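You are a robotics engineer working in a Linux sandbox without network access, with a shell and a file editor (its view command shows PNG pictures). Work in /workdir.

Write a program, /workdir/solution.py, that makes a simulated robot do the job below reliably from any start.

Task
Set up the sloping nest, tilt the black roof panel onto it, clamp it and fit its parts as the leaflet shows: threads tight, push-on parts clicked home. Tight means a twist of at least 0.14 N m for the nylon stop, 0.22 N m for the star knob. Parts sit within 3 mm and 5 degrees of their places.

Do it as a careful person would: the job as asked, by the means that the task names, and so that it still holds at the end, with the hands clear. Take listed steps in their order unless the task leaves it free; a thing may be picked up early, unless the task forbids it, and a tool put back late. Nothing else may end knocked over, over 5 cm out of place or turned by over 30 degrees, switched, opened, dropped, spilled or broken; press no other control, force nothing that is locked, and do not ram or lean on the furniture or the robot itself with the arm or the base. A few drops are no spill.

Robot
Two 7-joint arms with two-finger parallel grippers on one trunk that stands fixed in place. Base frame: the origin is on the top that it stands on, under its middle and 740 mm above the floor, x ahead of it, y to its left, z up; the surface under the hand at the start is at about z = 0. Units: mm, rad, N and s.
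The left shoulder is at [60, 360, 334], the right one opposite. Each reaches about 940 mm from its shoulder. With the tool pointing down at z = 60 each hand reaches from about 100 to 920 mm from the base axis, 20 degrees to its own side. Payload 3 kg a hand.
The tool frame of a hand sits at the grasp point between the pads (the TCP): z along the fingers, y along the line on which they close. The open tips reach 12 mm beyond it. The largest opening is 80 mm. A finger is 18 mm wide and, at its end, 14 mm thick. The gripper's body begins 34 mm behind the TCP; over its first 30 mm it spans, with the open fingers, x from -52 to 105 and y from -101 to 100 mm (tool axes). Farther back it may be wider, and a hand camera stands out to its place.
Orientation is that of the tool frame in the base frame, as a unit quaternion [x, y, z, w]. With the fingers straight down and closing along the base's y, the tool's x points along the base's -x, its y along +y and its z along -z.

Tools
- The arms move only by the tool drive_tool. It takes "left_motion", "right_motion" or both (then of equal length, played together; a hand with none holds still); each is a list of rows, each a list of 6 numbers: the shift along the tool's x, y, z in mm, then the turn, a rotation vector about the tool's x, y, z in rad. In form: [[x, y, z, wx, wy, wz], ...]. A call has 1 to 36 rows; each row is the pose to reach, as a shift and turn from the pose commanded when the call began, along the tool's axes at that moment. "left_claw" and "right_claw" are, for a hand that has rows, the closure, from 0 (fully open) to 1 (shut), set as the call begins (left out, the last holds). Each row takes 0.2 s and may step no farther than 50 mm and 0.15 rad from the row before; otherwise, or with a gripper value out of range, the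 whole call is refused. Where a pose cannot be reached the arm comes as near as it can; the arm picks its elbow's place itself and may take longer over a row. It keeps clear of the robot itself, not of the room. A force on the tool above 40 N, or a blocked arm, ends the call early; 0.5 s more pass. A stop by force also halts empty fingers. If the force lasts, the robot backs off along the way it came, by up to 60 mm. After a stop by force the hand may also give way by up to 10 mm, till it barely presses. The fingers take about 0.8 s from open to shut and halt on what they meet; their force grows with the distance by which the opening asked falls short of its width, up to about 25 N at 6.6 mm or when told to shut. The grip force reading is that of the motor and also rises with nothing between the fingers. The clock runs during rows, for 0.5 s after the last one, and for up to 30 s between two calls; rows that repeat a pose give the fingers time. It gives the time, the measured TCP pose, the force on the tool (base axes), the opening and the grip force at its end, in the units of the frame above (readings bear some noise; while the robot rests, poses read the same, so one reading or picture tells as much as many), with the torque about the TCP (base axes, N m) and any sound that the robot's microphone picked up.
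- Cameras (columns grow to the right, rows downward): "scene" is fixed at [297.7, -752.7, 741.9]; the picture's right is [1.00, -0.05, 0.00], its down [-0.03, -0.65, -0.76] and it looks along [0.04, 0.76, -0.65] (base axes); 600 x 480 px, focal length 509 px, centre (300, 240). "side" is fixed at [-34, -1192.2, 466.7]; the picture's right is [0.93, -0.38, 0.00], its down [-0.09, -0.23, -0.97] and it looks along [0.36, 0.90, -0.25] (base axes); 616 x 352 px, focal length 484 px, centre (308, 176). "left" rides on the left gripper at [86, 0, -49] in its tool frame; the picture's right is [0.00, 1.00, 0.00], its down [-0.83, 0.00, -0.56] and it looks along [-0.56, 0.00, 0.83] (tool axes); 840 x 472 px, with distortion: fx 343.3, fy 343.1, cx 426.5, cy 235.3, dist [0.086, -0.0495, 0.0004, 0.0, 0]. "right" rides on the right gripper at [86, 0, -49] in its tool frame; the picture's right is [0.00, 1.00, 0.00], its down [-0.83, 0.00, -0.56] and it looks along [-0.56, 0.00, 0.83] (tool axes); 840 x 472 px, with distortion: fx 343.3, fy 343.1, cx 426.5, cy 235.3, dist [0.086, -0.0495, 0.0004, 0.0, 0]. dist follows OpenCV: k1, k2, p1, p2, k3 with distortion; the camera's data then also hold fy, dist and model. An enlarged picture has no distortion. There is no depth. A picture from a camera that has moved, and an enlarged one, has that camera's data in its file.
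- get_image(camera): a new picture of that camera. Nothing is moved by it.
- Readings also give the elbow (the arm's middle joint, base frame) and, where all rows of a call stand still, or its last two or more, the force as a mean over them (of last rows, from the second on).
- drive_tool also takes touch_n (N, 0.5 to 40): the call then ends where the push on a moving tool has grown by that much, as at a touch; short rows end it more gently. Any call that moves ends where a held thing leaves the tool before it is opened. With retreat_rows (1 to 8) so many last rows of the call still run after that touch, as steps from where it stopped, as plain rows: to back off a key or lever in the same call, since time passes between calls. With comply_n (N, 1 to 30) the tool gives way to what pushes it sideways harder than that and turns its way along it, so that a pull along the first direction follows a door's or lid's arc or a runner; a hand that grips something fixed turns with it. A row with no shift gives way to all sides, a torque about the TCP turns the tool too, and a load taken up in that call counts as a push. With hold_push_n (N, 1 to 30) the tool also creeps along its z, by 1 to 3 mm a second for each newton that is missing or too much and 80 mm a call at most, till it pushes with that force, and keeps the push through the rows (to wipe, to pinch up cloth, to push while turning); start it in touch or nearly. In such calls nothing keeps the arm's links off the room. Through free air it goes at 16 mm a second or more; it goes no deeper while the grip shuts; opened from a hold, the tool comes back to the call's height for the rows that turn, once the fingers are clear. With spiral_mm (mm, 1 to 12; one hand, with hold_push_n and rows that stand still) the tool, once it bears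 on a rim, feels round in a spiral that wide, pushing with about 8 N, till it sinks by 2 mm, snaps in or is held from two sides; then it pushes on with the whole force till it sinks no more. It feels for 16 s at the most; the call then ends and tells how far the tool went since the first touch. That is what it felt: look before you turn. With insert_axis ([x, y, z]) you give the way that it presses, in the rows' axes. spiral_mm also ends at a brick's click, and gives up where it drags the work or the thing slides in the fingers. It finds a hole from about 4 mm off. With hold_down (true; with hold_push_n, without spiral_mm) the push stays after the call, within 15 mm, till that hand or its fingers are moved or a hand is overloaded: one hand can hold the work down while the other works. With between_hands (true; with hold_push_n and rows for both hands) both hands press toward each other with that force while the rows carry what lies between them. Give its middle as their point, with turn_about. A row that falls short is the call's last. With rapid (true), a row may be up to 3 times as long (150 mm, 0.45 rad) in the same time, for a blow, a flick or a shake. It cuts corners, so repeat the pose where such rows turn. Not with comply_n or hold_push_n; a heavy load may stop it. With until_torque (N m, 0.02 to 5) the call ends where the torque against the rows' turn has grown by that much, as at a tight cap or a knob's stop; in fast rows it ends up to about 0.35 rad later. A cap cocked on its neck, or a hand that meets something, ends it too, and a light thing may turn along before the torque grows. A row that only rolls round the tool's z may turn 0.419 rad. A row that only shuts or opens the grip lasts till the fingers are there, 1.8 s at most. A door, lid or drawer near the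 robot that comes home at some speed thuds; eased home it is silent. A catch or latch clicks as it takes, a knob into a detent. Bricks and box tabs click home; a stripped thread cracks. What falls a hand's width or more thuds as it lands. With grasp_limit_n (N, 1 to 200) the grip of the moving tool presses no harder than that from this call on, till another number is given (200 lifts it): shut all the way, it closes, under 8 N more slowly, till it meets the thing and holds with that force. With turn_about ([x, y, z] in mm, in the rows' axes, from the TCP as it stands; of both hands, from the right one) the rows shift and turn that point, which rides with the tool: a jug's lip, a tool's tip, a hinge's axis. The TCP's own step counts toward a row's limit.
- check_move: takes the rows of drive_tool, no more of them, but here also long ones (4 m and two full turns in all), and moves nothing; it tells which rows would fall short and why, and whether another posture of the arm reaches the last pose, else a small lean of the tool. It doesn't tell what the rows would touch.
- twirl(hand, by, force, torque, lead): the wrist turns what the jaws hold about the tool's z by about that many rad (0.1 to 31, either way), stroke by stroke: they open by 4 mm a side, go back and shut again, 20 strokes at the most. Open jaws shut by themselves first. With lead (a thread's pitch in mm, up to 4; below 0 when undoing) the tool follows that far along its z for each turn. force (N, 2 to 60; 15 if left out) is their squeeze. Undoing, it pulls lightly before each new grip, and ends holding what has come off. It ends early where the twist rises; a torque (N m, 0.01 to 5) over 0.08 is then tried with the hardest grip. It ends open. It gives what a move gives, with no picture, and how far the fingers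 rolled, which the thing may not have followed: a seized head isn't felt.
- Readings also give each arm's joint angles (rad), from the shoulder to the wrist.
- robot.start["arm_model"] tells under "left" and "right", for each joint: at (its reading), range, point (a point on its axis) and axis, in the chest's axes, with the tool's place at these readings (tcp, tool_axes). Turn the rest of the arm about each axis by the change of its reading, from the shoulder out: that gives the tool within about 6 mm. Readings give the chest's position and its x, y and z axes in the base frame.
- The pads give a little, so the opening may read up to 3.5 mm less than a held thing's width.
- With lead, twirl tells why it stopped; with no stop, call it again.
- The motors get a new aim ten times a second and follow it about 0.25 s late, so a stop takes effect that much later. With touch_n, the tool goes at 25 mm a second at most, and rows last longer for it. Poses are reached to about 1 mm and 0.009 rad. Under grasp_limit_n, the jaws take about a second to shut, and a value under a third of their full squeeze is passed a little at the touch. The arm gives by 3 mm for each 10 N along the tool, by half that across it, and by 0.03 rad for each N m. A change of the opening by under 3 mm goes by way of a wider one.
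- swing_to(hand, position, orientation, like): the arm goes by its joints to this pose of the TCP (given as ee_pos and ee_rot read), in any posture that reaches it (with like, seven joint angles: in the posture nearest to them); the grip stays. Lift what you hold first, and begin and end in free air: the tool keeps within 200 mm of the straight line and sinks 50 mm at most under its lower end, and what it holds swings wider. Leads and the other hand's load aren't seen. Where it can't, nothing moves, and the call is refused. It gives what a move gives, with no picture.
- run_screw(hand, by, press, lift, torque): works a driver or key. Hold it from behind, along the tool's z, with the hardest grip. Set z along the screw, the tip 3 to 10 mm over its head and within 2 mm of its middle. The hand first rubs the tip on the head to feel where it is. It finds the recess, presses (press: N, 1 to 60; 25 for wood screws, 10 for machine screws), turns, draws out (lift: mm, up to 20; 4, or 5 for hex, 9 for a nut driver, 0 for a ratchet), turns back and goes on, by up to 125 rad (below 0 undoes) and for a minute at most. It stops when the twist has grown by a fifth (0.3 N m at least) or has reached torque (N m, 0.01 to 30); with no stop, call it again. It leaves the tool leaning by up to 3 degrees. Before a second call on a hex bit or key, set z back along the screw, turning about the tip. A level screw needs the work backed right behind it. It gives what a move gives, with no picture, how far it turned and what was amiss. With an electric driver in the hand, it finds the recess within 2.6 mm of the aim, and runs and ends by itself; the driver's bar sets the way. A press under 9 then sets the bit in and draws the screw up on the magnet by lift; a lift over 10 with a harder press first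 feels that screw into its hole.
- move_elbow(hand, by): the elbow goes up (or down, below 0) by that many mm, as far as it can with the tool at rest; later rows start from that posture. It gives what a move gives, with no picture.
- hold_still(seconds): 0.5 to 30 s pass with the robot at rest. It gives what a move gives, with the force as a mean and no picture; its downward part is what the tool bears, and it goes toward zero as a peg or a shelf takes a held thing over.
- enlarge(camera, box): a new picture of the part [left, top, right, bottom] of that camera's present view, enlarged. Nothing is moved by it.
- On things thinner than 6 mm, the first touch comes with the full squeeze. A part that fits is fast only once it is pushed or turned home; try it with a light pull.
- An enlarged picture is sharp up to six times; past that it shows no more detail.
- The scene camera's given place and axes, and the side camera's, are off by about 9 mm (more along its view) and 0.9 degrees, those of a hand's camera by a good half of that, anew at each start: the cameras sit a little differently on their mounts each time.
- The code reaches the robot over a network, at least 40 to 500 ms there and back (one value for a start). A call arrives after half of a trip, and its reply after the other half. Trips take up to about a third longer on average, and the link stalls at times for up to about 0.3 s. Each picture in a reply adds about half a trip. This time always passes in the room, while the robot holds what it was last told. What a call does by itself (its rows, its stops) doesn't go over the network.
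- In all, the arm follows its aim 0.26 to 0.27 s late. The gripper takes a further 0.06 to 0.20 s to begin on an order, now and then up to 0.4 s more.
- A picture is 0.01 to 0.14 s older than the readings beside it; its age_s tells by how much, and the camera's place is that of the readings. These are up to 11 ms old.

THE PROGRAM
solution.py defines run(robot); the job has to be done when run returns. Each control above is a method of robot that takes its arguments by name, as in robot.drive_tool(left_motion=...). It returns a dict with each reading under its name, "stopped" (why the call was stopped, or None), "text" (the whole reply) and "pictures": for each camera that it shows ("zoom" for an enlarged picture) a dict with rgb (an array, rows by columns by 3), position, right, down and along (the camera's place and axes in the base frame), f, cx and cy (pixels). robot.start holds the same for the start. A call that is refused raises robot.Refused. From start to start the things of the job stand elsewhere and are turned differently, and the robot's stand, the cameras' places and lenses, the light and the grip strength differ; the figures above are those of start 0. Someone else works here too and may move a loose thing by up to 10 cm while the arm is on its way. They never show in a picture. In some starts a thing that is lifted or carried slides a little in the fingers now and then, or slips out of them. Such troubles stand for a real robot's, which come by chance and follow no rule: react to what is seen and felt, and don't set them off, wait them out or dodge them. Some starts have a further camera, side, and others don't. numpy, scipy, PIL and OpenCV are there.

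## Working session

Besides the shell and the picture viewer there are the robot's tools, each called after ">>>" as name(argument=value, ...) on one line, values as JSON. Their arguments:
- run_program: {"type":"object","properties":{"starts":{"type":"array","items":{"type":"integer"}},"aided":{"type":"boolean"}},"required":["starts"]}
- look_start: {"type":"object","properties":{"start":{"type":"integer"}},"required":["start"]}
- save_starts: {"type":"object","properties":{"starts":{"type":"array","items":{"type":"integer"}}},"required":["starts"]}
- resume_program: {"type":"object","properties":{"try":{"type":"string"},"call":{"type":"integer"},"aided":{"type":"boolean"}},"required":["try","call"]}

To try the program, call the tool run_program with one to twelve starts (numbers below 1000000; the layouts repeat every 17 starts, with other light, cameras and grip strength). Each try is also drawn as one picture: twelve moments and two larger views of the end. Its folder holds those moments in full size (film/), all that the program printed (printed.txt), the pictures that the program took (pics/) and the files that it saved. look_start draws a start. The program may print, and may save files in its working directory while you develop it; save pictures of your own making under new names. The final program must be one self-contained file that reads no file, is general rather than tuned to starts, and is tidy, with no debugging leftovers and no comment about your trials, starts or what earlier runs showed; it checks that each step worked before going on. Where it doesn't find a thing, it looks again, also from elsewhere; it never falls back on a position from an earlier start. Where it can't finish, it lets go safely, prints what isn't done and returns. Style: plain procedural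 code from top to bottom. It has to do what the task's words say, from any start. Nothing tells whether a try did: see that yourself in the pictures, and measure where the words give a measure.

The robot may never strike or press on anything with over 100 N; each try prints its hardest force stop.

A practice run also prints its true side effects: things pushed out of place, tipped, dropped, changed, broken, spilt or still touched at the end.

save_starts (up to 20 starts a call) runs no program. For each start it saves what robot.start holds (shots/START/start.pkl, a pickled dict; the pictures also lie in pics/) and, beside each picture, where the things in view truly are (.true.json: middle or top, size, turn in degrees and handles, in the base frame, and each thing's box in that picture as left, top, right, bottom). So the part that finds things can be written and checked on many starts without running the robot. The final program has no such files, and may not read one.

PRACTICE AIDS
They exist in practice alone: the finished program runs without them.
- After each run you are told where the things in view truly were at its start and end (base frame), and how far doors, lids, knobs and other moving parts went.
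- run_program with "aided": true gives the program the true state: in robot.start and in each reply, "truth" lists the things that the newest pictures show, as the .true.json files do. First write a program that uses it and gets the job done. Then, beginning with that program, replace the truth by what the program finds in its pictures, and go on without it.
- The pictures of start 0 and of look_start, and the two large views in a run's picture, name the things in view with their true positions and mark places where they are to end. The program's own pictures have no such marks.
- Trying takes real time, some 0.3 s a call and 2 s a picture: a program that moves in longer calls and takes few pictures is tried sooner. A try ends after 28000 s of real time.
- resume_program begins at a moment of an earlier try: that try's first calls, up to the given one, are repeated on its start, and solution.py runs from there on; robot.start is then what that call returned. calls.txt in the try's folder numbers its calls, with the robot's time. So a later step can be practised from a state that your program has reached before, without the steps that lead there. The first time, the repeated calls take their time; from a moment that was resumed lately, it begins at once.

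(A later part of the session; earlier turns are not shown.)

```bash
cd /workdir && cat src/7_handling.py src/8_panel.py src/9_run.py src/debug.py src/t_all.py src/t_stress.py
```

```text
# ---------------------------------------------------------------- taking and carrying a part

def forget(part):
    job["loose"] = [known for known in job["loose"] if known is not part]


def confirm(part, picture):
    """A loose part's pose as a near picture shows it, perhaps end for end; None if it is no longer there."""
    kind, screens = part["kind"], screens_at(middle_of(part), part)
    form = KINDS[kind]["shape"]
    if in_sight(picture, moved(part["pose"], form["cloud"]), screens).mean() < 0.3:
        return part["pose"]
    pivot = frame(ground(middle_of(part))[:3, :3], middle_of(part))
    spin = 0 if KINDS[kind]["alike"] is ROUND and abs(lean(part["pose"], pivot) - 90) > 80 else 15
    freedom = (3, 3, 0.02, 0.02, 0.02, spin / 2 + 0.01)
    poses = [pivot @ turn("z", angle) @ inv(pivot) @ part["pose"] for angle in range(-spin, spin + 1, 3)]
    guesses = likely_poses(form, poses, grid(pivot[:3, 0], 8, pivot[:3, 1], 8, 0.8), picture, 0.8, 2, screens)
    pose, match = fit_part(kind, guesses + [part["pose"]], [picture], freedom, pivot, screens)
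    reverse, reverse_match = fit_part(kind, [pose @ shift(0, 0, 2 * form["middle"][2]) @ DOWN], [picture], freedom,
                                      pivot, screens)
    log('   confirm', kind, round(match, 2), round(reverse_match, 2))
    if max(match, reverse_match) < 0.45:
        return None
    return reverse if reverse_match > match + 0.08 else pose


def pick(plan):
    """Takes a loose part as planned and lifts it; tells whether it is in the hand."""
    part, hand, aim = plan["part"], plan["hand"], plan["grasp"] @ plan["skew"]
    planned = part["pose"]
    make_room(hand, planned @ aim)
    set_fingers(hand, plan["width"])
    if not travel(hand, plan["posture"]) or not can_reach(hand, planned @ aim):
        job["failed"].append((hand, planned @ aim))
        return False
    pose = confirm(part, photograph(hand))
    if pose is not None:
        part["pose"], goal = pose, pose @ aim
        if lean(planned, pose) > 90:
            return False
        reach(hand, hover(goal), 2)
        if (drive(hand, goal + 0.45 * (hover(goal) - goal), 5, touch_n=6) and drive(hand, goal, 5, touch_n=6)
                and reach(hand, goal, touch_n=6)):
            set_fingers(hand, 0)
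        drive(hand, hover(goal), 10)
    forget(part)
    if not holding(hand):
        job["failed"].append((hand, planned @ aim))
        job["lost_at"] = middle_of(part)
    return holding(hand)


def in_hand(hand, kind, grasp):
    """The grasp on a held part, corrected by what the hand's camera shows."""
    form, now = KINDS[kind]["shape"], tool(hand)
    expected = now @ inv(grasp)
    picture = photograph(hand, np.concatenate([moved(expected, form["cloud"]) + slid * now[:3, 2] for slid in (0, 25)]))
    poses = [now @ turn("y", tilt) @ inv(grasp) for tilt in range(-48, 49, 4)]
    guesses = likely_poses(form, poses, grid(now[:3, 0], 24, now[:3, 2], 24, 1) + 14 * now[:3, 2], picture, 0.7, 4)
    pose, match = fit_part(kind, guesses + [expected], [picture], (2, 0.5, 2, 0.5, 4, 0.5), now, [])
    if match < 0.45:
        return grasp
    square = shift(*moved(pose - expected, form["middle"])) @ expected
    square, square_match = fit_part(kind, [square], [picture], (2, 0.5, 2, 0.05, 0.05, 0.05), now, [])
    if apart(pose, expected)[1] < (9 if square_match > match - 0.17 else 4):
        pose = square
    sight = unit(moved(pose, form["middle"]) - picture["eye"][:3, 3])  # a small shift along it is mostly error
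    return inv(shift(*-0.7 * sight * np.clip(moved(pose - expected, form["middle"]) @ sight, -2.5, 2.5)) @ pose) @ now


def carry(hand, kind, grasp, place):
    """Brings a held part over its place; gives the place turned as the part will go in, or None."""
    places = [place @ turn("z", step) for step in KINDS[kind]["alike"]]
    for _ in range(3):
        postures, costs = placing(hand, kind, places, [grasp] * len(places))
        i = np.argmin(costs)
        if costs[i] >= BARRED:
            break
        make_room(hand, places[i] @ grasp)
        if travel(hand, postures[i], load_box(kind, grasp)) and can_reach(hand, places[i] @ grasp):
            return places[i]
        if not holding(hand):
            break
        job["failed"].append((hand, places[i] @ grasp))
    return None


def set_down(hand, kind, grasp, place):
    """Stands a held part on a free spot of the bench, from where it can be taken better; tells whether it did."""
    for _ in range(4):
        grasp = in_hand(hand, kind, grasp)
        plan = plan_rest(hand, kind, grasp, place)
        if plan is None:
            break
        part, goal, posture = plan
        make_room(hand, goal)
        arrived = travel(hand, posture, load_box(kind, grasp))
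        if arrived and drive(hand, shift(0, 0, 25) @ goal, 5, touch_n=4):
            drive(hand, shift(0, 0, -6) @ goal, 2.5, touch_n=3)
        if not holding(hand):
            return False
        if arrived:
            set_fingers(hand, opening(hand) + 2 * SPARE)
            drive(hand, hover(tool(hand)), 12)
            job["loose"].append(part)
            return True
        job["failed"].append((hand, goal))
    raise RuntimeError(f"no spot was found to set the {kind} down")


# ---------------------------------------------------------------- fitting a part

def height_over(place, pose):
    return (inv(place) @ pose)[2, 3]


def clicked():
    return any("snap" in sound or "click" in sound for sound in job["heard"])


def insert(hand, kind, grasp, place):
    """Lowers a held part into its place and pushes it home; tells whether it went in."""
    spec, held = KINDS[kind], inv(grasp)
    axis, deep = (-held[:3, 2]).tolist(), spec["entry"] - 3.5 if "torque" in spec else 2.5
    job["heard"] = []
    if not reach(hand, place @ shift(0, 0, spec["entry"] + 4) @ grasp, 0.8, 5, touch_n=6):
        return False
    drive(hand, place @ shift(0, 0, -2) @ grasp, 2, touch_n=4)
    log('   h touch', _show(inv(place) @ tool(hand) @ held))
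    for push in (dict(hold_push_n=10), dict(hold_push_n=18, spiral_mm=4), dict(hold_push_n=24)):
        if not holding(hand) or height_over(place, tool(hand) @ held) < -8:
            break
        if "spiral_mm" not in push or height_over(place, tool(hand) @ held) > deep:
            if "held from two sides" in stay(hand, 6, insert_axis=axis, **push)["text"]:
                deep += 3
            log('   h push', _show(inv(place) @ tool(hand) @ held))
        if clicked() if "snaps" in spec else height_over(place, tool(hand) @ held) < deep:
            return norm((inv(place) @ tool(hand) @ held)[:2, 3]) < 6
    return False


def as_held(hand, place):
    """A round part's place, turned so that the fingers close along its x."""
    return place @ turn("z", yaw_of(inv(place) @ tool(hand)))


def tighten(hand, kind, place):
    """Screws down the part between the open fingers until it twice withstands its torque; tells whether it did."""
    place, roll, withstood = as_held(hand, place @ shift(0, 0, 3)), 0, 0
    stroke = plan_strokes(hand, kind, place)
    first, last = stroke or (0, 720)
    for _ in range(4400 // (last - first)):
        *passed, goal = [place @ turn("z", -angle) @ grasp_on(kind)
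                         for angle in np.linspace(roll, first, abs(roll - first) // 90 + 2)[1:]]
        if not (all(drive(hand, pose, 45) for pose in passed) and reach(hand, goal, 1.2, 45)):
            break
        reply = command("twirl", hand=hand, by=0.5 if withstood else float(np.radians(last - first)), force=20,
                        torque=KINDS[kind]["torque"], lead=1.25)
        log('   h twirl', _show(inv(place) @ tool(hand) @ inv(grasp_on(kind))))
        if holding(hand):
            set_fingers(hand, opening(hand) + SPARE)
        place, roll = (place, last) if stroke else (as_held(hand, place), 0)
        withstood = withstood + 1 if "rose to the torque" in reply["text"] else 0
        if withstood == 2 or "hold nothing" in reply["text"]:
            break
    return withstood == 2


def withdraw(hand, kind, place):
    """Draws the hand straight back from a place, and then up."""
    start = inv(place) @ tool(hand)
    drive(hand, place @ shift(0, 0, KINDS[kind]["entry"] + 4) @ start, 6)
    drive(hand, hover_over(kind, place) @ shift(0, 0, 10) @ start, 12)


def height_seen(part, pictures):
    """How far over its place some pictures show a part: 0 if it sits there, None if it is not there at all."""
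    kind, place, screens = part["kind"], part["pose"], screens_at(middle_of(part), part)
    matches = {}
    for height in (0, 4, 7, 10, 13):
        guesses = [place @ shift(0, 0, height) @ turn("z", spin)
                   for spin in (range(0, 60, 10) if kind == "star knob" else (0,))]
        match = fit_part(kind, guesses, pictures, (1, 1, 0.05, 0.2, 0.2, 3), place, screens)[1]
        matches[height] = match - 0.15 * (height > 0)
    height = max(matches, key=matches.get)
    log('   seen', kind, height, '>', round(matches[height], 2), job["heard"])
    return height if matches[height] > 0.38 else None


def fasten(hand, kind, grasp, place):
    """Fastens the part that a hand holds over its place and lets go; tells whether it felt as it should."""
    for _ in range(3):
        seen = in_hand(hand, kind, grasp)
        log('   in hand', _show(grasp @ inv(seen)))
        if np.greater(apart(seen, grasp), (9, 15)).any():
            break
        if insert(hand, kind, seen, place):
            set_fingers(hand, width_of(kind, grasp) + SPARE)
            fast = "torque" not in KINDS[kind] or tighten(hand, kind, place)
            withdraw(hand, kind, place)
            return fast
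        job["failed"].append((hand, place @ grasp))
        withdraw(hand, kind, place)
        if not holding(hand):
            break
    return False


def fit(kind, place):
    """Finds a part, brings it to its place, fastens it and sees that it sits there."""
    for _ in range(14):
        if job["lost_at"] is not None or not any(part["kind"] == kind for part in job["loose"]):
            survey()
        parts = [part for part in job["loose"] if part["kind"] == kind]
        plan = parts and plan_pick(parts, place)
        if not plan:
            raise RuntimeError(f"a {kind} " + ("lies where no hand can take it" if parts else "was not found"))
        if not pick(plan):
            print('pick failed', kind)
            continue
        hand, grasp = plan["hand"], plan["grasp"]
        turned = carry(hand, kind, grasp, place) if plan["direct"] else None
        fast = turned is not None and fasten(hand, kind, grasp, turned)
        if plan["direct"] and not fast: print('not fastened', kind, turned is not None, holding(hand))
        if holding(hand):
            if set_down(hand, kind, grasp, place):
                continue
        elif turned is not None:
            part = dict(kind=kind, pose=turned)
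            height = height_seen(part, [photograph(hand, moved(turned, KINDS[kind]["shape"]["cloud"]))])
            if height != 0:
                print('second look', kind)
                height = height_seen(part, nest_views())
            if fast and height == 0:
                job["fitted"].append(part)
                return
            if height is not None:
                job["loose"].append(dict(kind=kind, pose=turned @ shift(0, 0, height)))
                continue
        print('lost', kind)
        job["lost_at"] = tool(hand)[:3, 3]
    raise RuntimeError(f"a {kind} could not be fitted")


# ---------------------------------------------------------------- the panel

# One finger on the motor's dowel and one on the high edge: the firm hold that is nearest to the panel's middle.
PANEL_GRASP = shift(44, 19, 6.3) @ turn("y", 6) @ turn("z", -90) @ DOWN @ shift(0, 30.5, -12)
PANEL_WIDTH = 61


def panel_in_place(pictures):
    """Measures the panel's pose on the nest; tells whether it lies where it should."""
    place = job["nest"] @ PANEL_PLACE
    pose, support = fit_panel([place], pictures, (5, 5, 5, 2, 2, 2))
    log('   panel', _show(inv(place) @ pose), round(support, 2))
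    if support < 0.6:
        return False
    job["panel"] = pose
    return np.less(apart(pose, place), (2.5, 1.5)).all()


def lift_panel(hand):
    """Takes hold of the panel and lifts it a little; tells whether it is in the hand."""
    goal = job["panel"] @ PANEL_GRASP
    make_room(hand, job["nest"] @ PANEL_PLACE @ PANEL_GRASP)
    set_fingers(hand, PANEL_WIDTH + SPARE)
    postures, slack = postures_for(hand, [hover(goal)])
    if slack[0] < 0 or not travel(hand, postures[0]):
        raise RuntimeError("the roof panel is out of reach")
    pose, support = fit_panel([job["panel"]], [photograph(hand)], (2, 2, 1, 0.3, 0.3, 1))
    if support < 0.55 or not reach(hand, pose @ PANEL_GRASP @ shift(0, 0, -15), pace=5, touch_n=6):
        return False
    drive(hand, pose @ PANEL_GRASP @ shift(0, 0, 2), 1.5, touch_n=2.5)
    log('   panel touch', _show(inv(pose @ PANEL_GRASP) @ tool(hand)))
    if apart(tool(hand), pose @ PANEL_GRASP)[0] < 3.5:
        set_fingers(hand, 0)
    if abs(opening(hand) - PANEL_WIDTH) > 3:
        return False
    return drive(hand, pose @ shift(0, 0, 15), 3, PANEL_GRASP) and holding(hand)


def carry_panel(hand):
    """Turns and tilts the held panel beside the nest, then brings it over the pads; tells whether it got there."""
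    start, nest = tool(hand) @ inv(PANEL_GRASP), job["nest"]
    aside, (_, left, height) = nest @ shift(60, 430, 80), moved(inv(nest), start[:3, 3])
    if left < 200:
        way = [(shift(*nest[:3, 2] * max(0, 80 - height)) @ start, 5)]
    else:
        way = [(frame(start[:3, :3], (*aside[:2, 3], 100)), 10), (aside, 18), (nest @ shift(60, 0, 80), 14)]
    way.append((nest @ shift(6, 0, 72), 10))
    return all(drive(hand, pose, pace, PANEL_GRASP) and holding(hand) for pose, pace in way)


def lay_panel(hand):
    """Lowers the held panel between the clamp posts onto the pads and against the stops."""
    place, expected = job["nest"] @ PANEL_PLACE, tool(hand) @ inv(PANEL_GRASP)
    pose, support = fit_panel([expected], [photograph(hand, moved(expected, PANEL["cloud"]))], (2, 2, 2, 2, 2, 2))
    log('   panel in hand', _show(inv(expected) @ pose), support)
    grasp = inv(pose) @ tool(hand) if support > 0.55 else PANEL_GRASP
    reach(hand, place @ shift(3, 0, 36) @ grasp, 0.7, 6)
    drive(hand, place @ shift(2.5, 0, 4), 3, grasp, touch_n=4)
    drive(hand, place @ shift(0.3, 0, 2), 1, grasp, touch_n=4)
    drive(hand, place @ shift(0, 0, -3), 1, grasp, touch_n=6)
    log('   panel down', _show(inv(place) @ tool(hand) @ inv(grasp)))


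def place_panel():
    """Tilts the panel onto the nest and sees that it lies against the stops."""
    hand = "left"
    for _ in range(6):
        carried = lift_panel(hand) and carry_panel(hand)
        if carried:
            lay_panel(hand)
        elif holding(hand):
            lower(hand)
        set_fingers(hand, PANEL_WIDTH + SPARE)
        drive(hand, hover(tool(hand)), 12)
        if carried:
            job["panel"] = job["nest"] @ PANEL_PLACE
            if panel_in_place(nest_views()):
                return
        print('panel again', carried)
        find_panel()
    raise RuntimeError("the roof panel could not be laid on the nest")


# ---------------------------------------------------------------- the job

def begin(robot):
    start = robot.start
    job.clear()
    job.update(robot=robot, readings=start, heard=[], nest=None, panel=None, loose=[], fitted=[], lost_at=None,
               grey={}, shut={}, failed=[], dice=np.random.default_rng(0),
               arm={hand: read_arm(start, hand) for hand in HANDS},
               mount_error={hand: np.eye(4) for hand in HANDS})
    job["mount"] = {hand: inv(tool(hand)) @ camera_pose(start["pictures"][hand]) for hand in HANDS}
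    job["lens"] = {hand: dict(f=picture["f"], cx=picture["cx"], cy=picture["cy"], size=picture["rgb"].shape[1::-1])
                   for hand, picture in start["pictures"].items()}


def build():
    """Goes through the leaflet's steps, and looks the finished module over."""
    find_nest()
    calibrate()
    find_panel()
    survey()
    for kind, place in NEST_STEPS:
        fit(kind, job["nest"] @ place)
    place_panel()
    for kind, place in CLAMP_STEPS:
        fit(kind, job["nest"] @ place)
    if not panel_in_place(nest_views()):
        raise RuntimeError("the roof panel shifted while it was clamped")
    for kind, place in PANEL_STEPS:
        fit(kind, job["panel"] @ place)
    pictures = nest_views()
    if not panel_in_place(pictures):
        raise RuntimeError("the roof panel shifted while its parts were fitted")
    for part in job["fitted"]:
        if part["kind"] != "rest pad" and height_seen(part, pictures) != 0:
            print(f"Not confirmed at the last look: a {part['kind']}.")


def stand_clear(hand):
    """Puts down whatever a hand still holds, and takes the arm out of the way."""
    if holding(hand):
        lower(hand)
        set_fingers(hand, opening(hand) + 2 * SPARE)
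        drive(hand, hover(tool(hand)), 12)
    if job["nest"] is not None:
        travel(hand, parked(hand, job["nest"][:3, 3])[0])


def run(robot):
    begin(robot)
    try:
        build()
        print("The module is built.")
    except (RuntimeError, robot.Refused) as trouble:
        steps = [kind for kind, _ in NEST_STEPS + CLAMP_STEPS + PANEL_STEPS][len(job["fitted"]):]
        print(f"Not finished: {trouble}. Not fitted: {', '.join(steps) or 'nothing'}.")
    for hand in sorted(HANDS, key=holding, reverse=True):
        stand_clear(hand)

# ---- development logging
import pickle, sys, time
np.set_printoptions(precision=2, suppress=True, linewidth=200)
_log = open('log.txt', 'w'); _n = [0, 0]
def log(*a): print(*a, file=_log, flush=True)
def _stack():
    f = sys._getframe(2); names = []
    while f and f.f_code.co_name != 'run':
        if not f.f_code.co_name.startswith(('<', '_')): names.append(f.f_code.co_name)
        f = f.f_back
    return '/'.join(names[:4][::-1])
_command, _photograph, _can_reach = command, photograph, can_reach
def can_reach(hand, goal):
    _n[1] += 1; t = job['robot'].check_move(**rows_through(hand, line_to(hand, goal, 15)))['text']
    if 'fall short' in t: log(_n[1], _stack(), 'CANNOT', [l for l in t.split('\n') if 'short' in l], _show(goal), joints(hand))
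    return 'fall short' not in t
def command(name, **a):
    hand = a.get('hand') or ('left' if 'left_motion' in a else 'right')
    _n[1] += 1
    try: r = _command(name, **a)
    except Exception as e:
        log(_n[1], _stack(), name, 'REFUSED', e, np.array(a.get('position', 0)), np.array(a.get('like', 0))); _n[1] -= 1; raise
    ex = [l[:110] for l in r['text'].split('\n') if not l.startswith(('time_s', 'left_', 'right_', 'chest', 'left j', 'right j', 'stops so', 'head pan'))]
    T = tool(hand)
    log(_n[1], r['time_s'], _stack(), hand[0], {k: (round(v, 2) if isinstance(v, float) else v) for k, v in a.items() if not isinstance(v, (list, str))} or '', T[:3, 3], 'F', (T[:3, :3].T @ r[hand + '_contact_force']).round(1), 'M', T[:3, :3].T @ r[hand + '_wrist_torque'], 'w', r[hand + '_width'], r[hand + '_grip_force'], ex or '')
    return r
def photograph(hand, *a):
    p = _photograph(hand, *a); _n[0] += 1; _n[1] += 1
    d = {k: v for k, v in p.items() if k not in ('tone', 'fingers', 'rgb')}
    d['png'] = cv2.imencode('.png', p['rgb'])[1]; d['stack'] = _stack(); d['call'] = _n[1]
    d['job'] = {k: v for k, v in job.items() if k not in ('robot', 'readings')}
    d['job']['readings'] = {k: v for k, v in job['readings'].items() if k != 'pictures'}
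    pickle.dump(d, open('p%03d.pkl' % _n[0], 'wb')); log(_n[1], 'PIC', _n[0], _stack())
    return p
def _show(v):
    if isinstance(v, np.ndarray) and v.shape == (4, 4):
        return '<%s %s>' % (v[:3, 3].round(1), Rotation.from_matrix(v[:3, :3]).as_euler('xyz', degrees=True).round(1))
    if isinstance(v, dict): return '{%s %s}' % (v.get('kind', ''), _show(v['pose'])) if 'pose' in v else '{%s %s cost %.1f grasp %s q%s}' % (_show(v['part']), v['hand'], v['cost'], _show(v['grasp']), v['posture']) if 'part' in v else '{..}'
    if isinstance(v, (list, tuple)): return '(' + ', '.join(_show(x) for x in v[:6]) + ')'
    return str(round(v, 2) if isinstance(v, float) else v)
def _trace(name):
    f = globals()[name]
    def _g(*a, **k):
        t = time.process_time(); r = f(*a, **k); log('  =', name, _show(r), '%.1fs' % (time.process_time() - t)); return r
    globals()[name] = _g
import warnings; warnings.filterwarnings('ignore', message='Gimbal')
for _name in TRACE: _trace(_name)
TRACE=['fit_panel','plan_direct','plan_any','plan_strokes','confirm','discover']

TRACE=['fit_panel','plan_direct','plan_any','plan_strokes','confirm','plan_rest']
P_PICK,P_NEST,PANEL_DROP=0.4,0.1,True
_S={}
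class _Proxy:
    def __init__(s,r): s.r=r
    def __getattr__(s,n): return getattr(s.r,n)
    def enlarge(s,**a):
        r=s.r.enlarge(**a); _S['truth']=r.get('truth'); return r
def _truth(kind):
    t=_S.get('truth') or []
    if isinstance(t,dict): t=t.get('things') or [x for v in t.values() for x in (v if isinstance(v,list) else v.get('things',[]))]
    log('   TRUTH',[{k:v for k,v in x.items() if k in('centre','size','yaw','tilt')} for x in t if isinstance(x,dict) and kind in x.get('name','')])
def _drop(hand,up,tilt,aside):
    r=_S['rng']; a=r.uniform(0,6.28); T=tool(hand)
    drive(hand,shift(*r.normal(size=2)*aside,up)@T@from_row(np.r_[0,0,0,np.radians(tilt)*np.array([np.cos(a),np.sin(a),0])]),15)
    set_fingers(hand,opening(hand)+12); set_fingers(hand,0); _S['armed']=False
    log('   DROP',_S['kind'],tool(hand)[:3,3],job['heard'][-1:])
_pick,_carry,_fit,_begin,_survey,_carry_panel=pick,carry,fit,begin,survey,carry_panel
def begin(robot):
    _begin(robot); job['robot']=_Proxy(robot); _S['rng']=np.random.default_rng(int(abs(robot.start['left_ee_pos'][0])*10)); _S['kind']='x'
def survey():
    m=missing(); n=len(job['loose']); t=time.process_time(); _survey()
    if len(m)<5: log('   SURVEY',m,'%.0fs'%(time.process_time()-t),[(_show(p),round(p['match'],2)) for p in job['loose'][n:]]); _truth(_S['kind'])
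def pick(plan):
    ok=_pick(plan)
    if ok and _S['armed'] and _S['rng'].random()<P_PICK:
        _drop(plan['hand'],_S['rng'].uniform(10,110),_S['rng'].uniform(10,35),3); job['lost_at']=middle_of(plan['part']); print('drop',_S['kind']); return False
    return ok
def carry(hand,*a):
    r=_carry(hand,*a)
    if r is not None and _S['armed'] and _S['rng'].random()<P_NEST:
        _drop(hand,50,0,20); print('drop over nest',_S['kind']); return None
    return r
def carry_panel(hand):
    if PANEL_DROP and 'panel' not in _S:
        _S['panel']=1; T=tool(hand); drive(hand,shift(0,0,_S['rng'].uniform(0,50))@T,10)
        set_fingers(hand,70); set_fingers(hand,0); log('   DROP panel'); return False
    return _carry_panel(hand)
def fit(kind,place):
    _S.update(armed=True,kind=kind)
    try: _fit(kind,place)
    except RuntimeError as e:
        print('GAVE UP',e); log('   GAVE UP',e)
        for h in sorted(HANDS,key=holding,reverse=True): stand_clear(h)
```

```bash
cd /workdir && cat dev/lg.sh; ls; ls runs 2>/dev/null | tail -20; cat dev/ev.py | head -80
```

```text
#!/bin/bash
# lg.sh run from to
awk -v a=$2 -v b=$3 '$1 ~ /^[0-9]+$/ {n=$1} n>=a && n<=b' /workdir/runs/$1/log.txt | sed -E "s/ +/ /g; s/\[ /[/g; s/ \]/]/g; s/the force on the tool changed by as much as was asked.*/TOUCH/; s/build\///; s/fit\///" | cut -c1-${4:-190}
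__pycache__
dev
mk.sh
mkr.sh
pics
runs
shots
solution.py
src
src_017
start0
v
012_start1
013_start1
014_start0
014_start1
014_start3
015_start0
016_start0
017_start1
017_start106
017_start107
017_start111
017_start112
017_start114
017_start116
017_start7
018_start1
018_start13
018_start2
018_start3
018_start6
"""one line per pick attempt that did not end in a clean fit"""
import sys,re,glob
for run in sys.argv[1:]:
  for d in sorted(glob.glob('/workdir/runs/'+run)):
    L=open(d+'/log.txt').read().split('\n'); print('==',d.split('/')[-1])
    idx=[i for i,l in enumerate(L) if re.match(r'  = plan_(direct|any) \{',l)]+[len(L)]
    for a,b in zip(idx,idx[1:]):
        seg=L[a:b]; m=re.match(r'  = plan_(\w+) \{\{(.*?) <(.*?)>\} (\w+) cost (\S+) grasp <(.*?)> q(.*?)\}',seg[0])
        ev=[]
        for l in seg[1:]:
            w=l.split()
            if 'CANNOT' in l: ev.append('%s CANNOT %s'%(w[0],l.split('CANNOT')[1][:150].split(']')[0]))
            elif 'confirm None' in l: ev.append('gone')
            elif 'REFUSED' in l: pass
            elif 'stopped in' in l and not re.search('insert|set_down/drive|lay_panel|lift_panel/drive',l): ev.append('%s %s %s'%(w[0],w[2][-22:],l.split('hand):')[1][:32] if 'hand):' in l else l.split('stopped in')[1][:60]))
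            elif 'held thing left' in l: ev.append('%s %s LEFT'%(w[0],w[2][-22:]))
            elif 'short' in l: ev.append('%s %s short'%(w[0],w[2][-22:]))
            elif 'spiral_mm' in l: ev.append('spiral')
            if 'thud' in l or 'crack' in l: ev.append(w[0]+' thud')
            if l.startswith('   in hand'):
                v=[float(x) for x in re.findall(r'-?\d+\.?\d*',l)]
                if max(map(abs,v))>3.5: ev.append('slid %s'%v)
            if l.startswith('   seen') and 'build' not in ''.join(seg[:seg.index(l)][-8:]) and l is next(x for x in seg if x.startswith('   seen')):
                mm=re.search(r'(>|None) (\S+) ',l)
                if float(mm.group(2))<0.65: ev.append('seen '+mm.group(2))
        if 'set_down' in seg[1]: ev=ev and ev+['(rest)']; seg=seg[:2]
        elif not any('PIC' in l and 'pick' in l for l in seg) and not any('CANNOT' in e for e in ev): ev.append('NOTRAVEL')
        if any('set_down' in l for l in seg[2:]): ev.append('relay')
        if ev and ev!=['spiral'] or (ev and '-s' in sys.argv):
            print(re.sub(r'\s+',' ','%s %s %s %s %s c%s: %s'%(seg[1].split()[0],m.group(1)[0],m.group(2).split()[-1],[round(float(x)) for x in re.findall(r'-?\d+\.?\d*',m.group(3))],m.group(4)[0],m.group(5),'; '.join(ev))).replace(', ',','))
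```

```bash
cd /workdir && grep -n "tighten" runs/018_start2/log.txt | head -3; grep -n "star knob" runs/018_start2/log.txt | head; n=$(grep -n "plan_direct {{star knob" runs/018_start2/log.txt | head -1 | cut -d: -f1); sed -n "$n,\$p" runs/018_start2/log.txt | grep -E "insert|tighten|h twirl|h push|h touch|plan_strokes" | head -50 | sed -E "s/ +/ /g; s/\[ /[/g; s/ \]/]/g" | cut -c1-330
```

```text
229:193 380.4 fasten/tighten/reach/drive r  [311.7 119.7  80.1] F [-0.   0.2 -1.4] M [ 0.01  0.01 -0.02] w 34.5 0.0 
230:194 381.4 fasten/tighten/reach/drive r  [311.4 119.7  84. ] F [-0.6  0.5 -0.2] M [-0.01  0.    0.05] w 34.5 0.1 
231:195 432.6 fit/fit/fasten/tighten r {'by': 12.57, 'force': 20, 'torque': 0.2, 'lead': 1.25} [312.1 119.9  81.4] F [ 0.6  0.1 -0.9] M [-0.02  0.   -0.  ] w 37.7 0.1 ['fingers rolled: 12.566', 'strokes: 5']
542:  = plan_direct {{star knob <[ 301.2 -248.2    0.1] [-0.  -0.  21.5]>} left cost 4.2 grasp <[ 0.   0.  27.1] [180. -15.  30.]> q[ 1.24  0.71  0.02  1.63 -0.28  0.96 -0.81]} 2.5s
547:   confirm star knob 0.71 0.14
559:   DROP star knob [394.6 224.5 272. ] ['heard: thud, thud']
564:   SURVEY ['star knob'] 2s [('{star knob <[230.9 255.3  15.7] [-17.2  90.    4.6]>}', np.float64(0.72))]
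566:  = plan_direct {{star knob <[221.1 -98.3   0.1] [ 0.  -0.  21.7]>} left cost 4.0 grasp <[ 0.   0.  27.1] [180. -15. -30.]> q[ 1.22  0.25  0.02  2.48 -0.7   0.37 -1.4 ]} 1.8s
572:   confirm star knob 0.77 0.16
623:   seen star knob 7 > 0.66 []
630:   seen star knob 7 > 0.62 []
631:  = plan_direct {{star knob <[402.5 225.8 161.2] [ -0. -30.   0.]>} right cost 4.5 grasp <[ 0.  0. 25.] [180.   0. -90.]> q[ 1.18  0.35  0.01  1.9  -0.7   0.82  0.09]} 1.4s
638:   confirm star knob 0.76 0.15
475 1130.4 fasten/insert/reach/drive l {'touch_n': 6} [384.1 225.9 192.7] F [-0.4 0.7 0.] M [-0.01 0.01 0.04] w 31.5 32.6 
476 1131.3 fasten/insert/reach/drive l {'touch_n': 6} [385.4 225.6 191.4] F [-0.7 -0.5 0.7] M [0.02 -0.01 -0.01] w 31.5 33.5 
477 1132.2 fasten/insert/reach/drive l {'touch_n': 6} [385.2 225.5 192.8] F [-0.3 -0.1 -0.2] M [0. 0. 0.03] w 31.5 32.6 
478 1133.3 fasten/insert/reach/drive l {'touch_n': 6} [384.8 225.9 192.6] F [-0.4 0.2 -0.1] M [-0.02 0.01 0.04] w 31.5 32.9 
479 1135.2 fit/fasten/insert/drive l {'touch_n': 4} [388.5 225.6 185.1] F [0.4 -0.5 0.8] M [0.01 0. 0.01] w 31.5 33.0 ['stopped in row 6 (left hand): the force on the tool changed by as much as was asked; the commanded pose now li']
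 h touch <[-0.2 -0.2 8.1] [0.1 -0.3 0.2]>
480 1137.1 fit/fasten/insert/stay l {'hold_push_n': 10} [388.5 225.6 185.1] F [4. -0.8 -7.9] M [0.01 0.02 0.] w 31.5 33.1 
 h push <[-0.2 -0.2 8.1] [0.1 -0.3 0.2]>
 = plan_strokes None 0.1s
482 1140.1 fasten/tighten/reach/drive l [393.5 225.9 176.7] F [-0.1 0.2 -0.5] M [-0.01 -0.03 0.] w 41.5 0.0 
483 1141.0 fasten/tighten/reach/drive l [391.7 225.4 179.6] F [0.9 -0. -0.4] M [0. 0.02 0.03] w 41.5 0.1 
484 1148.4 fit/fit/fasten/tighten l {'by': 12.57, 'force': 20, 'torque': 0.3, 'lead': 1.25} [391.2 225.6 179.9] F [3.4 -5.5 -38.2] M [0.02 -0.05 0.03] w 32.0 17.5 ['stopped: the force on the tool passed its limit at 40 N (the readings are from after the stop); the commanded ', 'fingers rolled: 3.246', 'strokes: 2']
 h twirl <[-0.4 0.2 0.9] [0.1 -0.1 158.5]>
485 1149.9 fasten/tighten/set_fingers/stay l {'left_claw': 0.47} [392.2 225.5 178.6] F [-0.1 0.1 -0.8] M [0.02 -0.05 0.03] w 46.8 0.1 ['stopped in row 1 (left hand): the force on the tool passed its limit at 51 N (the readings are from after the ']
486 1151.8 fit/fit/fasten/tighten l {'by': 12.57, 'force': 20, 'torque': 0.3, 'lead': 1.25} [392.4 225. 178.8] F [-7.3 4.7 -1.4] M [-0.04 -0.03 -0.05] w 31.8 19.8 ['stopped: the force on the tool passed its limit at 40 N (the readings are from after the stop); the commanded ', 'fingers rolled: 0.0', 'strokes: 0']
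 h twirl <[0.4 0.7 -0.7] [0. 0.1 -0.2]>
487 1153.4 fasten/tighten/set_fingers/stay l {'left_claw': 0.48} [392.5 225. 177.9] F [0.8 0.2 1.5] M [0. -0.06 -0.04] w 36.6 0.0 ['stopped in row 1 (left hand): the force on the tool passed its limit at 40 N (the readings are from after the ']
488 1154.3 fasten/tighten/reach/drive l [391.8 225.1 179.4] F [-1.3 -2.8 0.7] M [0.03 -0.03 -0.01] w 32.2 1.4 
489 1156.0 fit/fit/fasten/tighten l {'by': 12.57, 'force': 20, 'torque': 0.3, 'lead': 1.25} [391.4 225. 180.2] F [1.2 -3.6 -2.8] M [-0.13 0.03 0.02] w 32.1 19.6 ['stopped: the force on the tool passed its limit at 40 N (the readings are from after the stop); the commanded ', 'fingers rolled: 0.0', 'strokes: 0']
 h twirl <[0.6 0.5 1.] [-0.2 -0. -0.3]>
490 1157.5 fasten/tighten/set_fingers/stay l {'left_claw': 0.47} [392.1 224.9 179.7] F [0.1 0.4 -0.7] M [-0.01 -0. -0.01] w 46.2 0.1 ['stopped in row 1 (left hand): the force on the tool passed its limit at 42 N (the readings are from after the ']
491 1159.7 fit/fit/fasten/tighten l {'by': 12.57, 'force': 20, 'torque': 0.3, 'lead': 1.25} [392. 224.7 180.1] F [1.8 -0.1 7.5] M [0.16 0.09 0.02] w 32.0 19.0 ['stopped: the force on the tool passed its limit at 40 N (the readings are from after the stop); the commanded ', 'fingers rolled: 0.0', 'strokes: 0']
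 h twirl <[0.4 1. 0.6] [-0.3 -0.2 0.]>
492 1161.7 fasten/tighten/set_fingers/stay l {'left_claw': 0.47} [393.1 224.1 178.8] F [-1.5 0.4 -0.3] M [-0. 0.09 -0.] w 46.1 0.1 ['stopped in row 1 (left hand): the force on the tool passed its limit at 42 N (the readings are from after the ']
493 1162.7 fasten/tighten/reach/drive l [391.9 225.4 178.9] F [-0.3 -2.6 -2.4] M [0.01 0.02 -0.01] w 32.1 2.5 
494 1164.6 fit/fit/fasten/tighten l {'by': 12.57, 'force': 20, 'torque': 0.3, 'lead': 1.25} [391.8 225.6 178.9] F [4.5 -6.2 -33.7] M [-0.53 -0.13 0.07] w 32.1 20.0 ['stopped: the force on the tool passed its limit at 40 N (the readings are from after the stop); the commanded ', 'fingers rolled: 0.0', 'strokes: 0']
 h twirl <[0.4 -0.1 -0.3] [-0.1 0.1 -0.1]>
495 1166.2 fasten/tighten/set_fingers/stay l {'left_claw': 0.47} [391.4 226.3 178.6] F [0. 0.8 0.3] M [-0.02 -0.02 0.] w 33.7 0.1 ['stopped in row 1 (left hand): the force on the tool passed its limit at 48 N (the readings are from after the ']
496 1167.7 fit/fit/fasten/tighten l {'by': 12.57, 'force': 20, 'torque': 0.3, 'lead': 1.25} [391.1 226.1 178.8] F [1.4 -0.1 6.6] M [0.05 0.09 0.] w 31.9 20.0 ['stopped: the force on the tool passed its limit at 40 N (the readings are from after the stop); the commanded ', 'fingers rolled: 0.0', 'strokes: 0']
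 h twirl <[0.7 -0.9 -0.] [-0.1 -0.2 -0.1]>
497 1169.3 fasten/tighten/set_fingers/stay l {'left_claw': 0.48} [391.8 225.7 178.8] F [0.9 -1.1 -1.2] M [-0.01 0. -0.02] w 32.4 1.5 ['stopped in row 1 (left hand): the force on the tool passed its limit at 40 N (the readings are from after the ']
623 1409.2 fasten/insert/reach/drive r {'touch_n': 6} [383.3 226.3 212.6] F [0.1 -0.2 -0.2] M [0.02 -0.03 -0.] w 31.8 32.5 ['stopped in row 4 (right hand): the force on the tool changed by as much as was asked; the commanded pose now l']
627 1416.5 fasten/insert/reach/drive r {'touch_n': 6} [380.6 226.7 210.9] F [0.4 -0. 0.2] M [-0.03 -0. -0.02] w 31.8 32.7 ['stopped in row 14 (right hand): the force on the tool changed by as much as was asked; the commanded pose now ']
631 1424.0 fasten/insert/reach/drive r {'touch_n': 6} [379.6 226.3 210.6] F [1.9 0.2 -0.8] M [0.01 0. -0.03] w 31.8 32.7 ['stopped in row 14 (right hand): the force on the tool changed by as much as was asked; the commanded pose now ']
651 1457.1 fasten/insert/reach/drive r {'touch_n': 6} [383.3 225.8 212.3] F [0.1 0.6 -0.4] M [-0.03 0.03 0.] w 31.5 32.8 ['stopped in row 4 (right hand): the force on the tool changed by as much as was asked; the commanded pose now l']
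655 1464.5 fasten/insert/reach/drive r {'touch_n': 6} [380.3 226.1 210.6] F [-0.9 0.3 -1.] M [-0.01 0.03 -0.02] w 31.5 32.7 ['stopped in row 14 (right hand): the force on the tool changed by as much as was asked; the commanded pose now ']
659 1471.8 fasten/insert/reach/drive r {'touch_n': 6} [380. 225.6 210.2] F [0.2 -0.1 -0.1] M [0.01 0.01 0.03] w 31.5 33.0 ['stopped in row 14 (right hand): the force on the tool changed by as much as was asked; the commanded pose now ']
679 1504.6 fasten/insert/reach/drive r {'touch_n': 6} [382.9 226.1 211.4] F [0.3 0.1 -1.7] M [-0.03 0.03 -0.02] w 31.5 33.6 ['stopped in row 5 (right hand): the force on the tool changed by as much as was asked; the commanded pose now l']
683 1511.9 fasten/insert/reach/drive r {'touch_n': 6} [380.9 226.3 210.2] F [0.3 0. -0.9] M [-0.02 -0.01 -0.01] w 31.5 33.0 ['stopped in row 14 (right hand): the force on the tool changed by as much as was asked; the commanded pose now ']
687 1519.2 fasten/insert/reach/drive r {'touch_n': 6} [379.1 225.6 209.3] F [0.3 -0.4 -0.9] M [0.01 -0.03 -0.01] w 31.5 33.1 ['stopped in row 14 (right hand): the force on the tool changed by as much as was asked; the commanded pose now ']
709 1554.2 fasten/insert/reach/drive r {'touch_n': 6} [382.6 226. 213.4] F [0. 0.6 0.1] M [-0.04 -0. 0.01] w 31.5 33.0 ['stopped in row 3 (right hand): the force on the tool changed by as much as was asked; the commanded pose now l']
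713 1561.6 fasten/insert/reach/drive r {'touch_n': 6} [380.3 225.6 211.6] F [0. -0.4 -0.8] M [-0.01 0.01 -0.] w 31.5 33.4 ['stopped in row 14 (right hand): the force on the tool changed by as much as was asked; the commanded pose now ']
717 1568.9 fasten/insert/reach/drive r {'touch_n': 6} [379. 225.1 211.3] F [-0. -0.8 -0.] M [-0.01 0.01 0.02] w 31.5 32.8 ['stopped in row 14 (right hand): the force on the tool changed by as much as was asked; the commanded pose now ']
740 1609.8 fasten/insert/reach/drive r {'touch_n': 6} [381.8 225.6 216.6] F [0. -0.9 -1.9] M [-0.02 -0.01 -0.01] w 31.4 33.0 ['stopped in row 3 (right hand): the force on the tool changed by as much as was asked; the commanded pose now l']
744 1617.0 fasten/insert/reach/drive r {'touch_n': 6} [378.9 226.1 215.2] F [0. -0.6 -1.5] M [-0.01 -0.02 0.02] w 31.4 33.0 ['stopped in row 13 (right hand): the force on the tool changed by as much as was asked; the commanded pose now ']
748 1624.4 fasten/insert/reach/drive r {'touch_n': 6} [378.5 225.7 214.9] F [0.1 0.9 -0.7] M [0.02 -0.05 -0.01] w 31.4 33.2 ['stopped in row 13 (right hand): the force on the tool changed by as much as was asked; the commanded pose now ']
775 1678.2 fasten/insert/reach/drive l {'touch_n': 6} [381.2 226.1 213.5] F [0.2 0.4 -1.1] M [-0.02 -0.01 0.01] w 31.5 32.7 ['stopped in row 4 (left hand): the force on the tool changed by as much as was asked; the commanded pose now li']
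779 1685.4 fasten/insert/reach/drive l {'touch_n': 6} [378.7 226.4 211.8] F [0.3 -0.5 -0.6] M [0.03 0.02 0.] w 31.5 33.5 ['stopped in row 14 (left hand): the force on the tool changed by as much as was asked; the commanded pose now l']
783 1692.5 fasten/insert/reach/drive l {'touch_n': 6} [376.9 227. 210.9] F [0. -0.6 -0.4] M [0.01 -0. -0.01] w 31.5 33.0 ['stopped in row 13 (left hand): the force on the tool changed by as much as was asked; the commanded pose now l']
891 1906.9 fasten/insert/reach/drive l {'touch_n': 6} [381.5 225.3 216.9] F [0.3 1.2 -0.2] M [0. -0.02 0.01] w 31.2 33.0 ['stopped in row 3 (left hand): the force on the tool changed by as much as was asked; the commanded pose now li']
```

```bash
cd /workdir && for d in runs/01[4-8]*; do echo "== $d"; grep -A1 -E "'torque': 0.3" $d/log.txt | grep -v '^--' | sed -E "s/ +/ /g; s/\[ /[/g; s/ \]/]/g" | awk '/torque.: 0.3/ {h=$4; match($0,/rolled: [-0-9.]+/); r=substr($0,RSTART+8,RLENGTH-8); s=($0 ~ /passed its limit/)?"F":(($0 ~ /rose/)?"T":""); printf "%s:%.1f%s",h,r,s} /h twirl/ {gsub(/[<\]\[]/,""); printf "@%s ",$5} END {print ""}'; done 2>&1 | cut -c1-600
```

```text
== runs/014_start0
l:2.1@4.1 l:0.5F@5.1 l:0.4F@5.1 l:0.4F@5. l:0.5F@7.6 l:0.3F@7.6 l:0.5F@9.7 l:0.7F@6.5 l:2.1@10.9 l:2.1@7.7 l:2.1@12.5 l:2.1@16.6 l:2.1@17.3 l:2.1@16.6 l:2.1@17.3 l:2.1@16.9 l:2.1@17.3 l:2.1@17.8 l:2.1@17. l:2.1@16.5 l:2.1@15.6 l:2.1@15.2 l:2.1@15.2 l:2.1@14.6 l:2.1@14.4 l:1.5T@12.4 l:2.1@6.1 l:2.1@5.6 l:2.1@5.6 l:2.1@5. l:2.1@4.4 l:2.1@5. l:2.1@4.5 l:2.1@4.1 l:2.1@4.6 l:2.1@4.3 l:2.1@3.9 l:2.1@2.8 l:2.1@2.4 l:2.1@2.1 l:2.1@1.5 l:2.1@0.9 l:2.1@0.9 l:2.1@0.3 l:0.2T@0.3 
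== runs/014_start1
r:2.1@6.5 r:2.1@6.9 r:2.1@6.2 r:2.1@5.7 r:2.1@4.3 r:2.1@3.2 r:2.1@2. r:2.1@1.3 r:2.1@0.9 r:2.1@-0.4 r:2.1@0. r:2.1@-1.1 r:2.1@0.2 r:2.1@-1.1 r:2.1@-0.1 r:2.1@-0.3 r:2.1@-0.6 r:2.1@-0.2 r:0.8T@0.1 l:2.1@6.4 l:2.1@6. l:2.1@5.3 l:2.1@5.3 l:2.1@5. l:2.1@5.1 l:2.1@4.3 l:2.1@4.3 l:2.1@3.5 l:2.1@3.3 l:2.1@3.1 l:2.1@2. l:2.1@2. l:2.1@1.9 l:2.1@1.3 l:2.1@0.7 l:2.1@-0.1 l:2.1@-0.7 l:0.2T@0.3 
== runs/014_start3
r:2.1@7. r:2.1@6.2 r:2.1@5.7 r:2.1@6. r:2.1@5.2 r:2.1@4.5 r:2.1@4.1 r:2.1@4.1 r:2.1@4. r:2.1@3.3 r:2.1@3.9 r:2.1@3.8 r:2.1@3.6 r:2.1@2.8 r:2.1@2.1 r:2.1@1.8 r:2.1@1.6 r:2.1@0.2 r:0.2T@0.6 l:2.1@7. l:2.1@6.7 l:2.1@6.6 l:2.1@5.8 l:2.1@5.6 l:2.1@4.8 l:2.1@4.2 l:2.1@3.2 l:2.1@2.2 l:2.1@2.6 l:2.1@1.6 l:2.1@0.5 l:2.1@-0.2 l:2.1@-0.6 l:2.1@-0.9 l:2.1@-0.8 l:2.1@-1. l:2.1@-0.3 l:0.2T@-1.2 
== runs/015_start0

== runs/016_start0
l:12.6@5.8 l:12.6@3.1 l:12.6@1.5 l:0.2T@1.3 l:0.2T@1.2 l:12.6@4.8 l:12.6@2. l:12.6@-0. l:0.2T@0.2 l:0.0T@-0. 
== runs/017_start1

== runs/017_start106
r:12.6@4.6 r:12.6@2.3 r:12.6@0.3 r:0.2T@0.3 r:0.0T@0.1 l:12.6@5.1 l:12.6@2.8 l:12.6@1.2 l:0.2T@1. l:0.0T@0.9 
== runs/017_start107
l:12.6@8.6 l:0.7F@8.3 l:12.6@9. l:11.7T@7.7 l:0.0T@7.9 l:12.6@4.8 l:12.6@1.6 l:12.6@-1.1 l:0.2T@-1.4 l:0.0T@-1.5 
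== runs/017_start111
r:12.6@4.4 r:12.6@0.9 r:12.6@-1.4 r:0.2T@-1.5 r:0.0T@-1.5 l:12.6@4.1 l:12.6@1.5 l:12.6@0.1 l:0.2T@-0.2 l:0.0T@-0.4 
== runs/017_start112
r:12.6@4.3 r:12.6@1.9 r:12.6@-1.3 r:0.2T@-1.7 r:0.0T@-1.6 l:12.6@4.9 l:12.6@2.3 l:12.6@-0.3 l:0.2T@-0.6 l:0.0T@-0.7 
== runs/017_start114
l:12.6@3.5 l:12.6@0.2 l:12.6@-3.1 l:0.2T@-3.6 l:0.0T@-4. l:12.6@4.9 l:12.6@2.7 l:12.6@0.4 l:0.2T@-0. l:0.0T@-0.3 
== runs/017_start116
r:5.8@6.7 r:12.6@4.6 r:12.6@1.5 r:6.5T@0.2 r:0.0T@0. l:12.6@5.4 l:12.6@2. l:12.6@-0.9 l:0.4T@-1.4 l:0.0T@-1.4 
== runs/017_start7
r:12.6@4.7 r:12.6@3.6 r:12.6@0.2 r:0.2T@-0. r:0.0T@-0.4 r:12.6@2.6 r:12.6@0.8 r:12.6@-1.2 r:0.2T@-1.3 r:0.0T@-1.6 
== runs/018_start1

== runs/018_start13
l:12.6@-2.5 l:12.6@-2.1 l:12.6@-4.4 l:0.3T@-0.4 l:0.0T@-0.8 l:12.6@-2.7 l:12.6@-2.3 l:12.6@-2.7 l:0.2T@-0.1 l:0.0T@-0.3 
== runs/018_start2
l:3.2F@0.9 l:0.0F@-0.7 l:0.0F@1. l:0.0F@0.6 l:0.0F@-0.3 l:0.0F@-0. r:12.6@-3.6 r:12.6@-2.3 r:12.6@-3.3 r:0.2T@-0.1 r:0.0T@-0.2 
== runs/018_start3
r:12.6@-1.8 r:12.6@-0.4 r:12.6@-4.1 r:0.2T@-0.7 r:0.0T@-0.8 
== runs/018_start6
```

```bash
cd /workdir && for d in runs/01[7-8]*; do echo -n "$d "; grep -A1 -E "'torque': 0.2" $d/log.txt | grep -v '^--' | sed -E "s/ +/ /g; s/\[ /[/g; s/ \]/]/g" | awk '/torque.: 0.2/ {h=$4; match($0,/rolled: [-0-9.]+/); r=substr($0,RSTART+8,RLENGTH-8); s=($0 ~ /passed its limit/)?"F":(($0 ~ /rose/)?"T":""); printf "%s:%.1f%s",h,r,s} /h twirl/ {gsub(/[<\]\[]/,""); printf "@%s ",$5} END {print ""}'; done 2>&1 | cut -c1-420; grep -h "rose" runs/018_start3/log.txt | head -2 | cut -c150-; grep -n "def tighten" -A28 src_017/7_handling.py
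```

```text
runs/017_start1 r:1.0@5.1 r:1.0@5.3 r:1.0@5.1 r:1.0@4.6 r:1.0@4.4 r:1.0@4.7 r:1.0@4.7 r:1.0@4.3 r:1.0@4.2 r:1.0@4.2 r:1.0@4. r:1.0@3.9 r:1.0@3.5 r:1.0@3.8 r:1.0@3.5 r:1.0@3.6 r:1.0@3.2 r:0.7T@2.8 r:0.0T@2.4 r:12.6@2.9 r:5.8T@0.8 r:0.0T@0.8 
runs/017_start106 r:12.6@4.4 r:6.0T@3.8 r:0.0T@3.2 l:12.6@4.1 l:6.0T@2.6 l:0.0T@2.4 
runs/017_start107 r:12.6@3.3 r:5.8T@2.5 r:0.0T@2.4 l:12.6@5.1 l:6.1T@4.4 l:0.0T@4.2 
runs/017_start111 r:12.6@5.2 r:6.2T@3.7 r:0.0T@3.6 r:12.6@4. r:6.2T@2.2 r:0.0T@2.1 
runs/017_start112 r:12.6@3.7 r:6.1T@2.1 r:0.0T@2.1 r:12.6@3.8 r:6.7T@2.2 r:0.0T@2.3 
runs/017_start114 r:12.6@3.2 r:6.1T@2.1 r:0.0T@1.8 r:12.6@3. r:5.6T@0.7 r:0.0T@0.5 
runs/017_start116 r:1.0@6.8 r:1.0@5.9 r:1.0@5.9 r:1.0@5.7 r:1.0@5.1 r:1.0@4.2 r:1.0@3.7 r:1.0@3.8 r:1.0@4.2 r:1.0@4.3 r:1.0@4.2 r:1.0@3.9 r:1.0@3.9 r:1.0@3.3 r:1.0@3.4 r:1.0@3.8 r:1.0@3. r:0.7T@3. r:0.0T@3.4 r:12.6@4. r:5.6T@3. r:0.0T@2.8 
runs/017_start7 r:1.0@5.5 r:1.0@5.2 r:1.0@4.8 r:1.0@4.9 r:1.0@4. r:1.0@4.6 r:1.0@4.2 r:1.0@4.3 r:1.0@5. r:1.0@4.7 r:1.0@4.5 r:1.0@4.4 r:1.0@4.3 r:1.0@4.7 r:1.0@4.5 r:1.0@3.8 r:1.0@3.9 r:0.7T@3.9 r:0.0T@4. r:12.6@2.8 r:6.1T@1.9 r:0.0T@1.9 
runs/018_start1 
runs/018_start13 r:12.6@-2.4 r:6.0T@-1.1 r:0.0T@-0.2 l:12.6@-1.9 l:6.1T@-1. l:0.0T@-1.2 
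runs/018_start2 r:12.6@-2.7 r:5.8T@-0.9 r:0.0T@0.2 r:12.6@-3.2 r:6.0T@-1.4 r:0.0T@-0.4 
runs/018_start3 r:12.6@-2.1 r:5.9T@-1.4 r:0.0T@-0.2 r:12.6@-2.2 r:6.1T@-0.5 r:0.0T@-0.6 
runs/018_start6 r:12.6@-3. r:5.8T@-0.8 r:0.0T@-0.9 r:12.6@-1.9 r:5.8T@-0.6 r:0.0T@-1. 
w 37.4 0.0 ['fingers rolled: 5.864', 'strokes: 4', 'stopped: the twist at the wrist rose to the torque asked for']
 w 37.4 0.1 ['fingers rolled: 0.017', 'strokes: 2', 'stopped: the twist at the wrist rose to the torque asked for']
134:def tighten(hand, kind, place):
135-    """Screws down the part between the open fingers until it twice withstands its torque; tells whether it did."""
136-    across = (inv(place) @ tool(hand))[:2, 1]
137-    place = place @ turn("z", np.degrees(np.arctan2(-across[1], -across[0])))
138-    height, roll, withstood = KINDS[kind]["entry"] - 5, 0, 0
139-    stroke = plan_strokes(hand, kind, place @ shift(0, 0, height))
140-    first, last = stroke or (0, 720)
141-    for attempt in range(4400 // (last - first)):
142-        if stroke or attempt == 0:
143-            *passed, goal = [place @ shift(0, 0, height) @ turn("z", -angle) @ grasp_on(kind)
144-                             for angle in np.linspace(roll, first, abs(roll - first) // 90 + 2)[1:]]
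145-            if not (all(drive(hand, pose, 45) for pose in passed) and reach(hand, goal, 1.2, 45)):
146-                break
147-        reply = command("twirl", hand=hand, by=0.5 if withstood else float(np.radians(last - first)), force=20,
148-                        torque=KINDS[kind]["torque"], lead=1.25)
149-        height, roll = max(0, height_over(place, tool(hand) @ inv(grasp_on(kind)))), last
150-        log('   h twirl', _show(inv(place) @ tool(hand) @ inv(grasp_on(kind))))
151-        withstood = withstood + 1 if "rose to the torque" in reply["text"] else 0
152-        if withstood == 2 or "hold nothing" in reply["text"]:
153-            break
154-    return withstood == 2
155-
156-
157-def withdraw(hand, kind, place):
158-    """Draws the hand straight back from a place, and then up."""
159-    start = inv(place) @ tool(hand)
160-    drive(hand, place @ shift(0, 0, KINDS[kind]["entry"] + 4) @ start, 6)
161-    drive(hand, hover_over(kind, place) @ shift(0, 0, 10) @ start, 12)
162-
```

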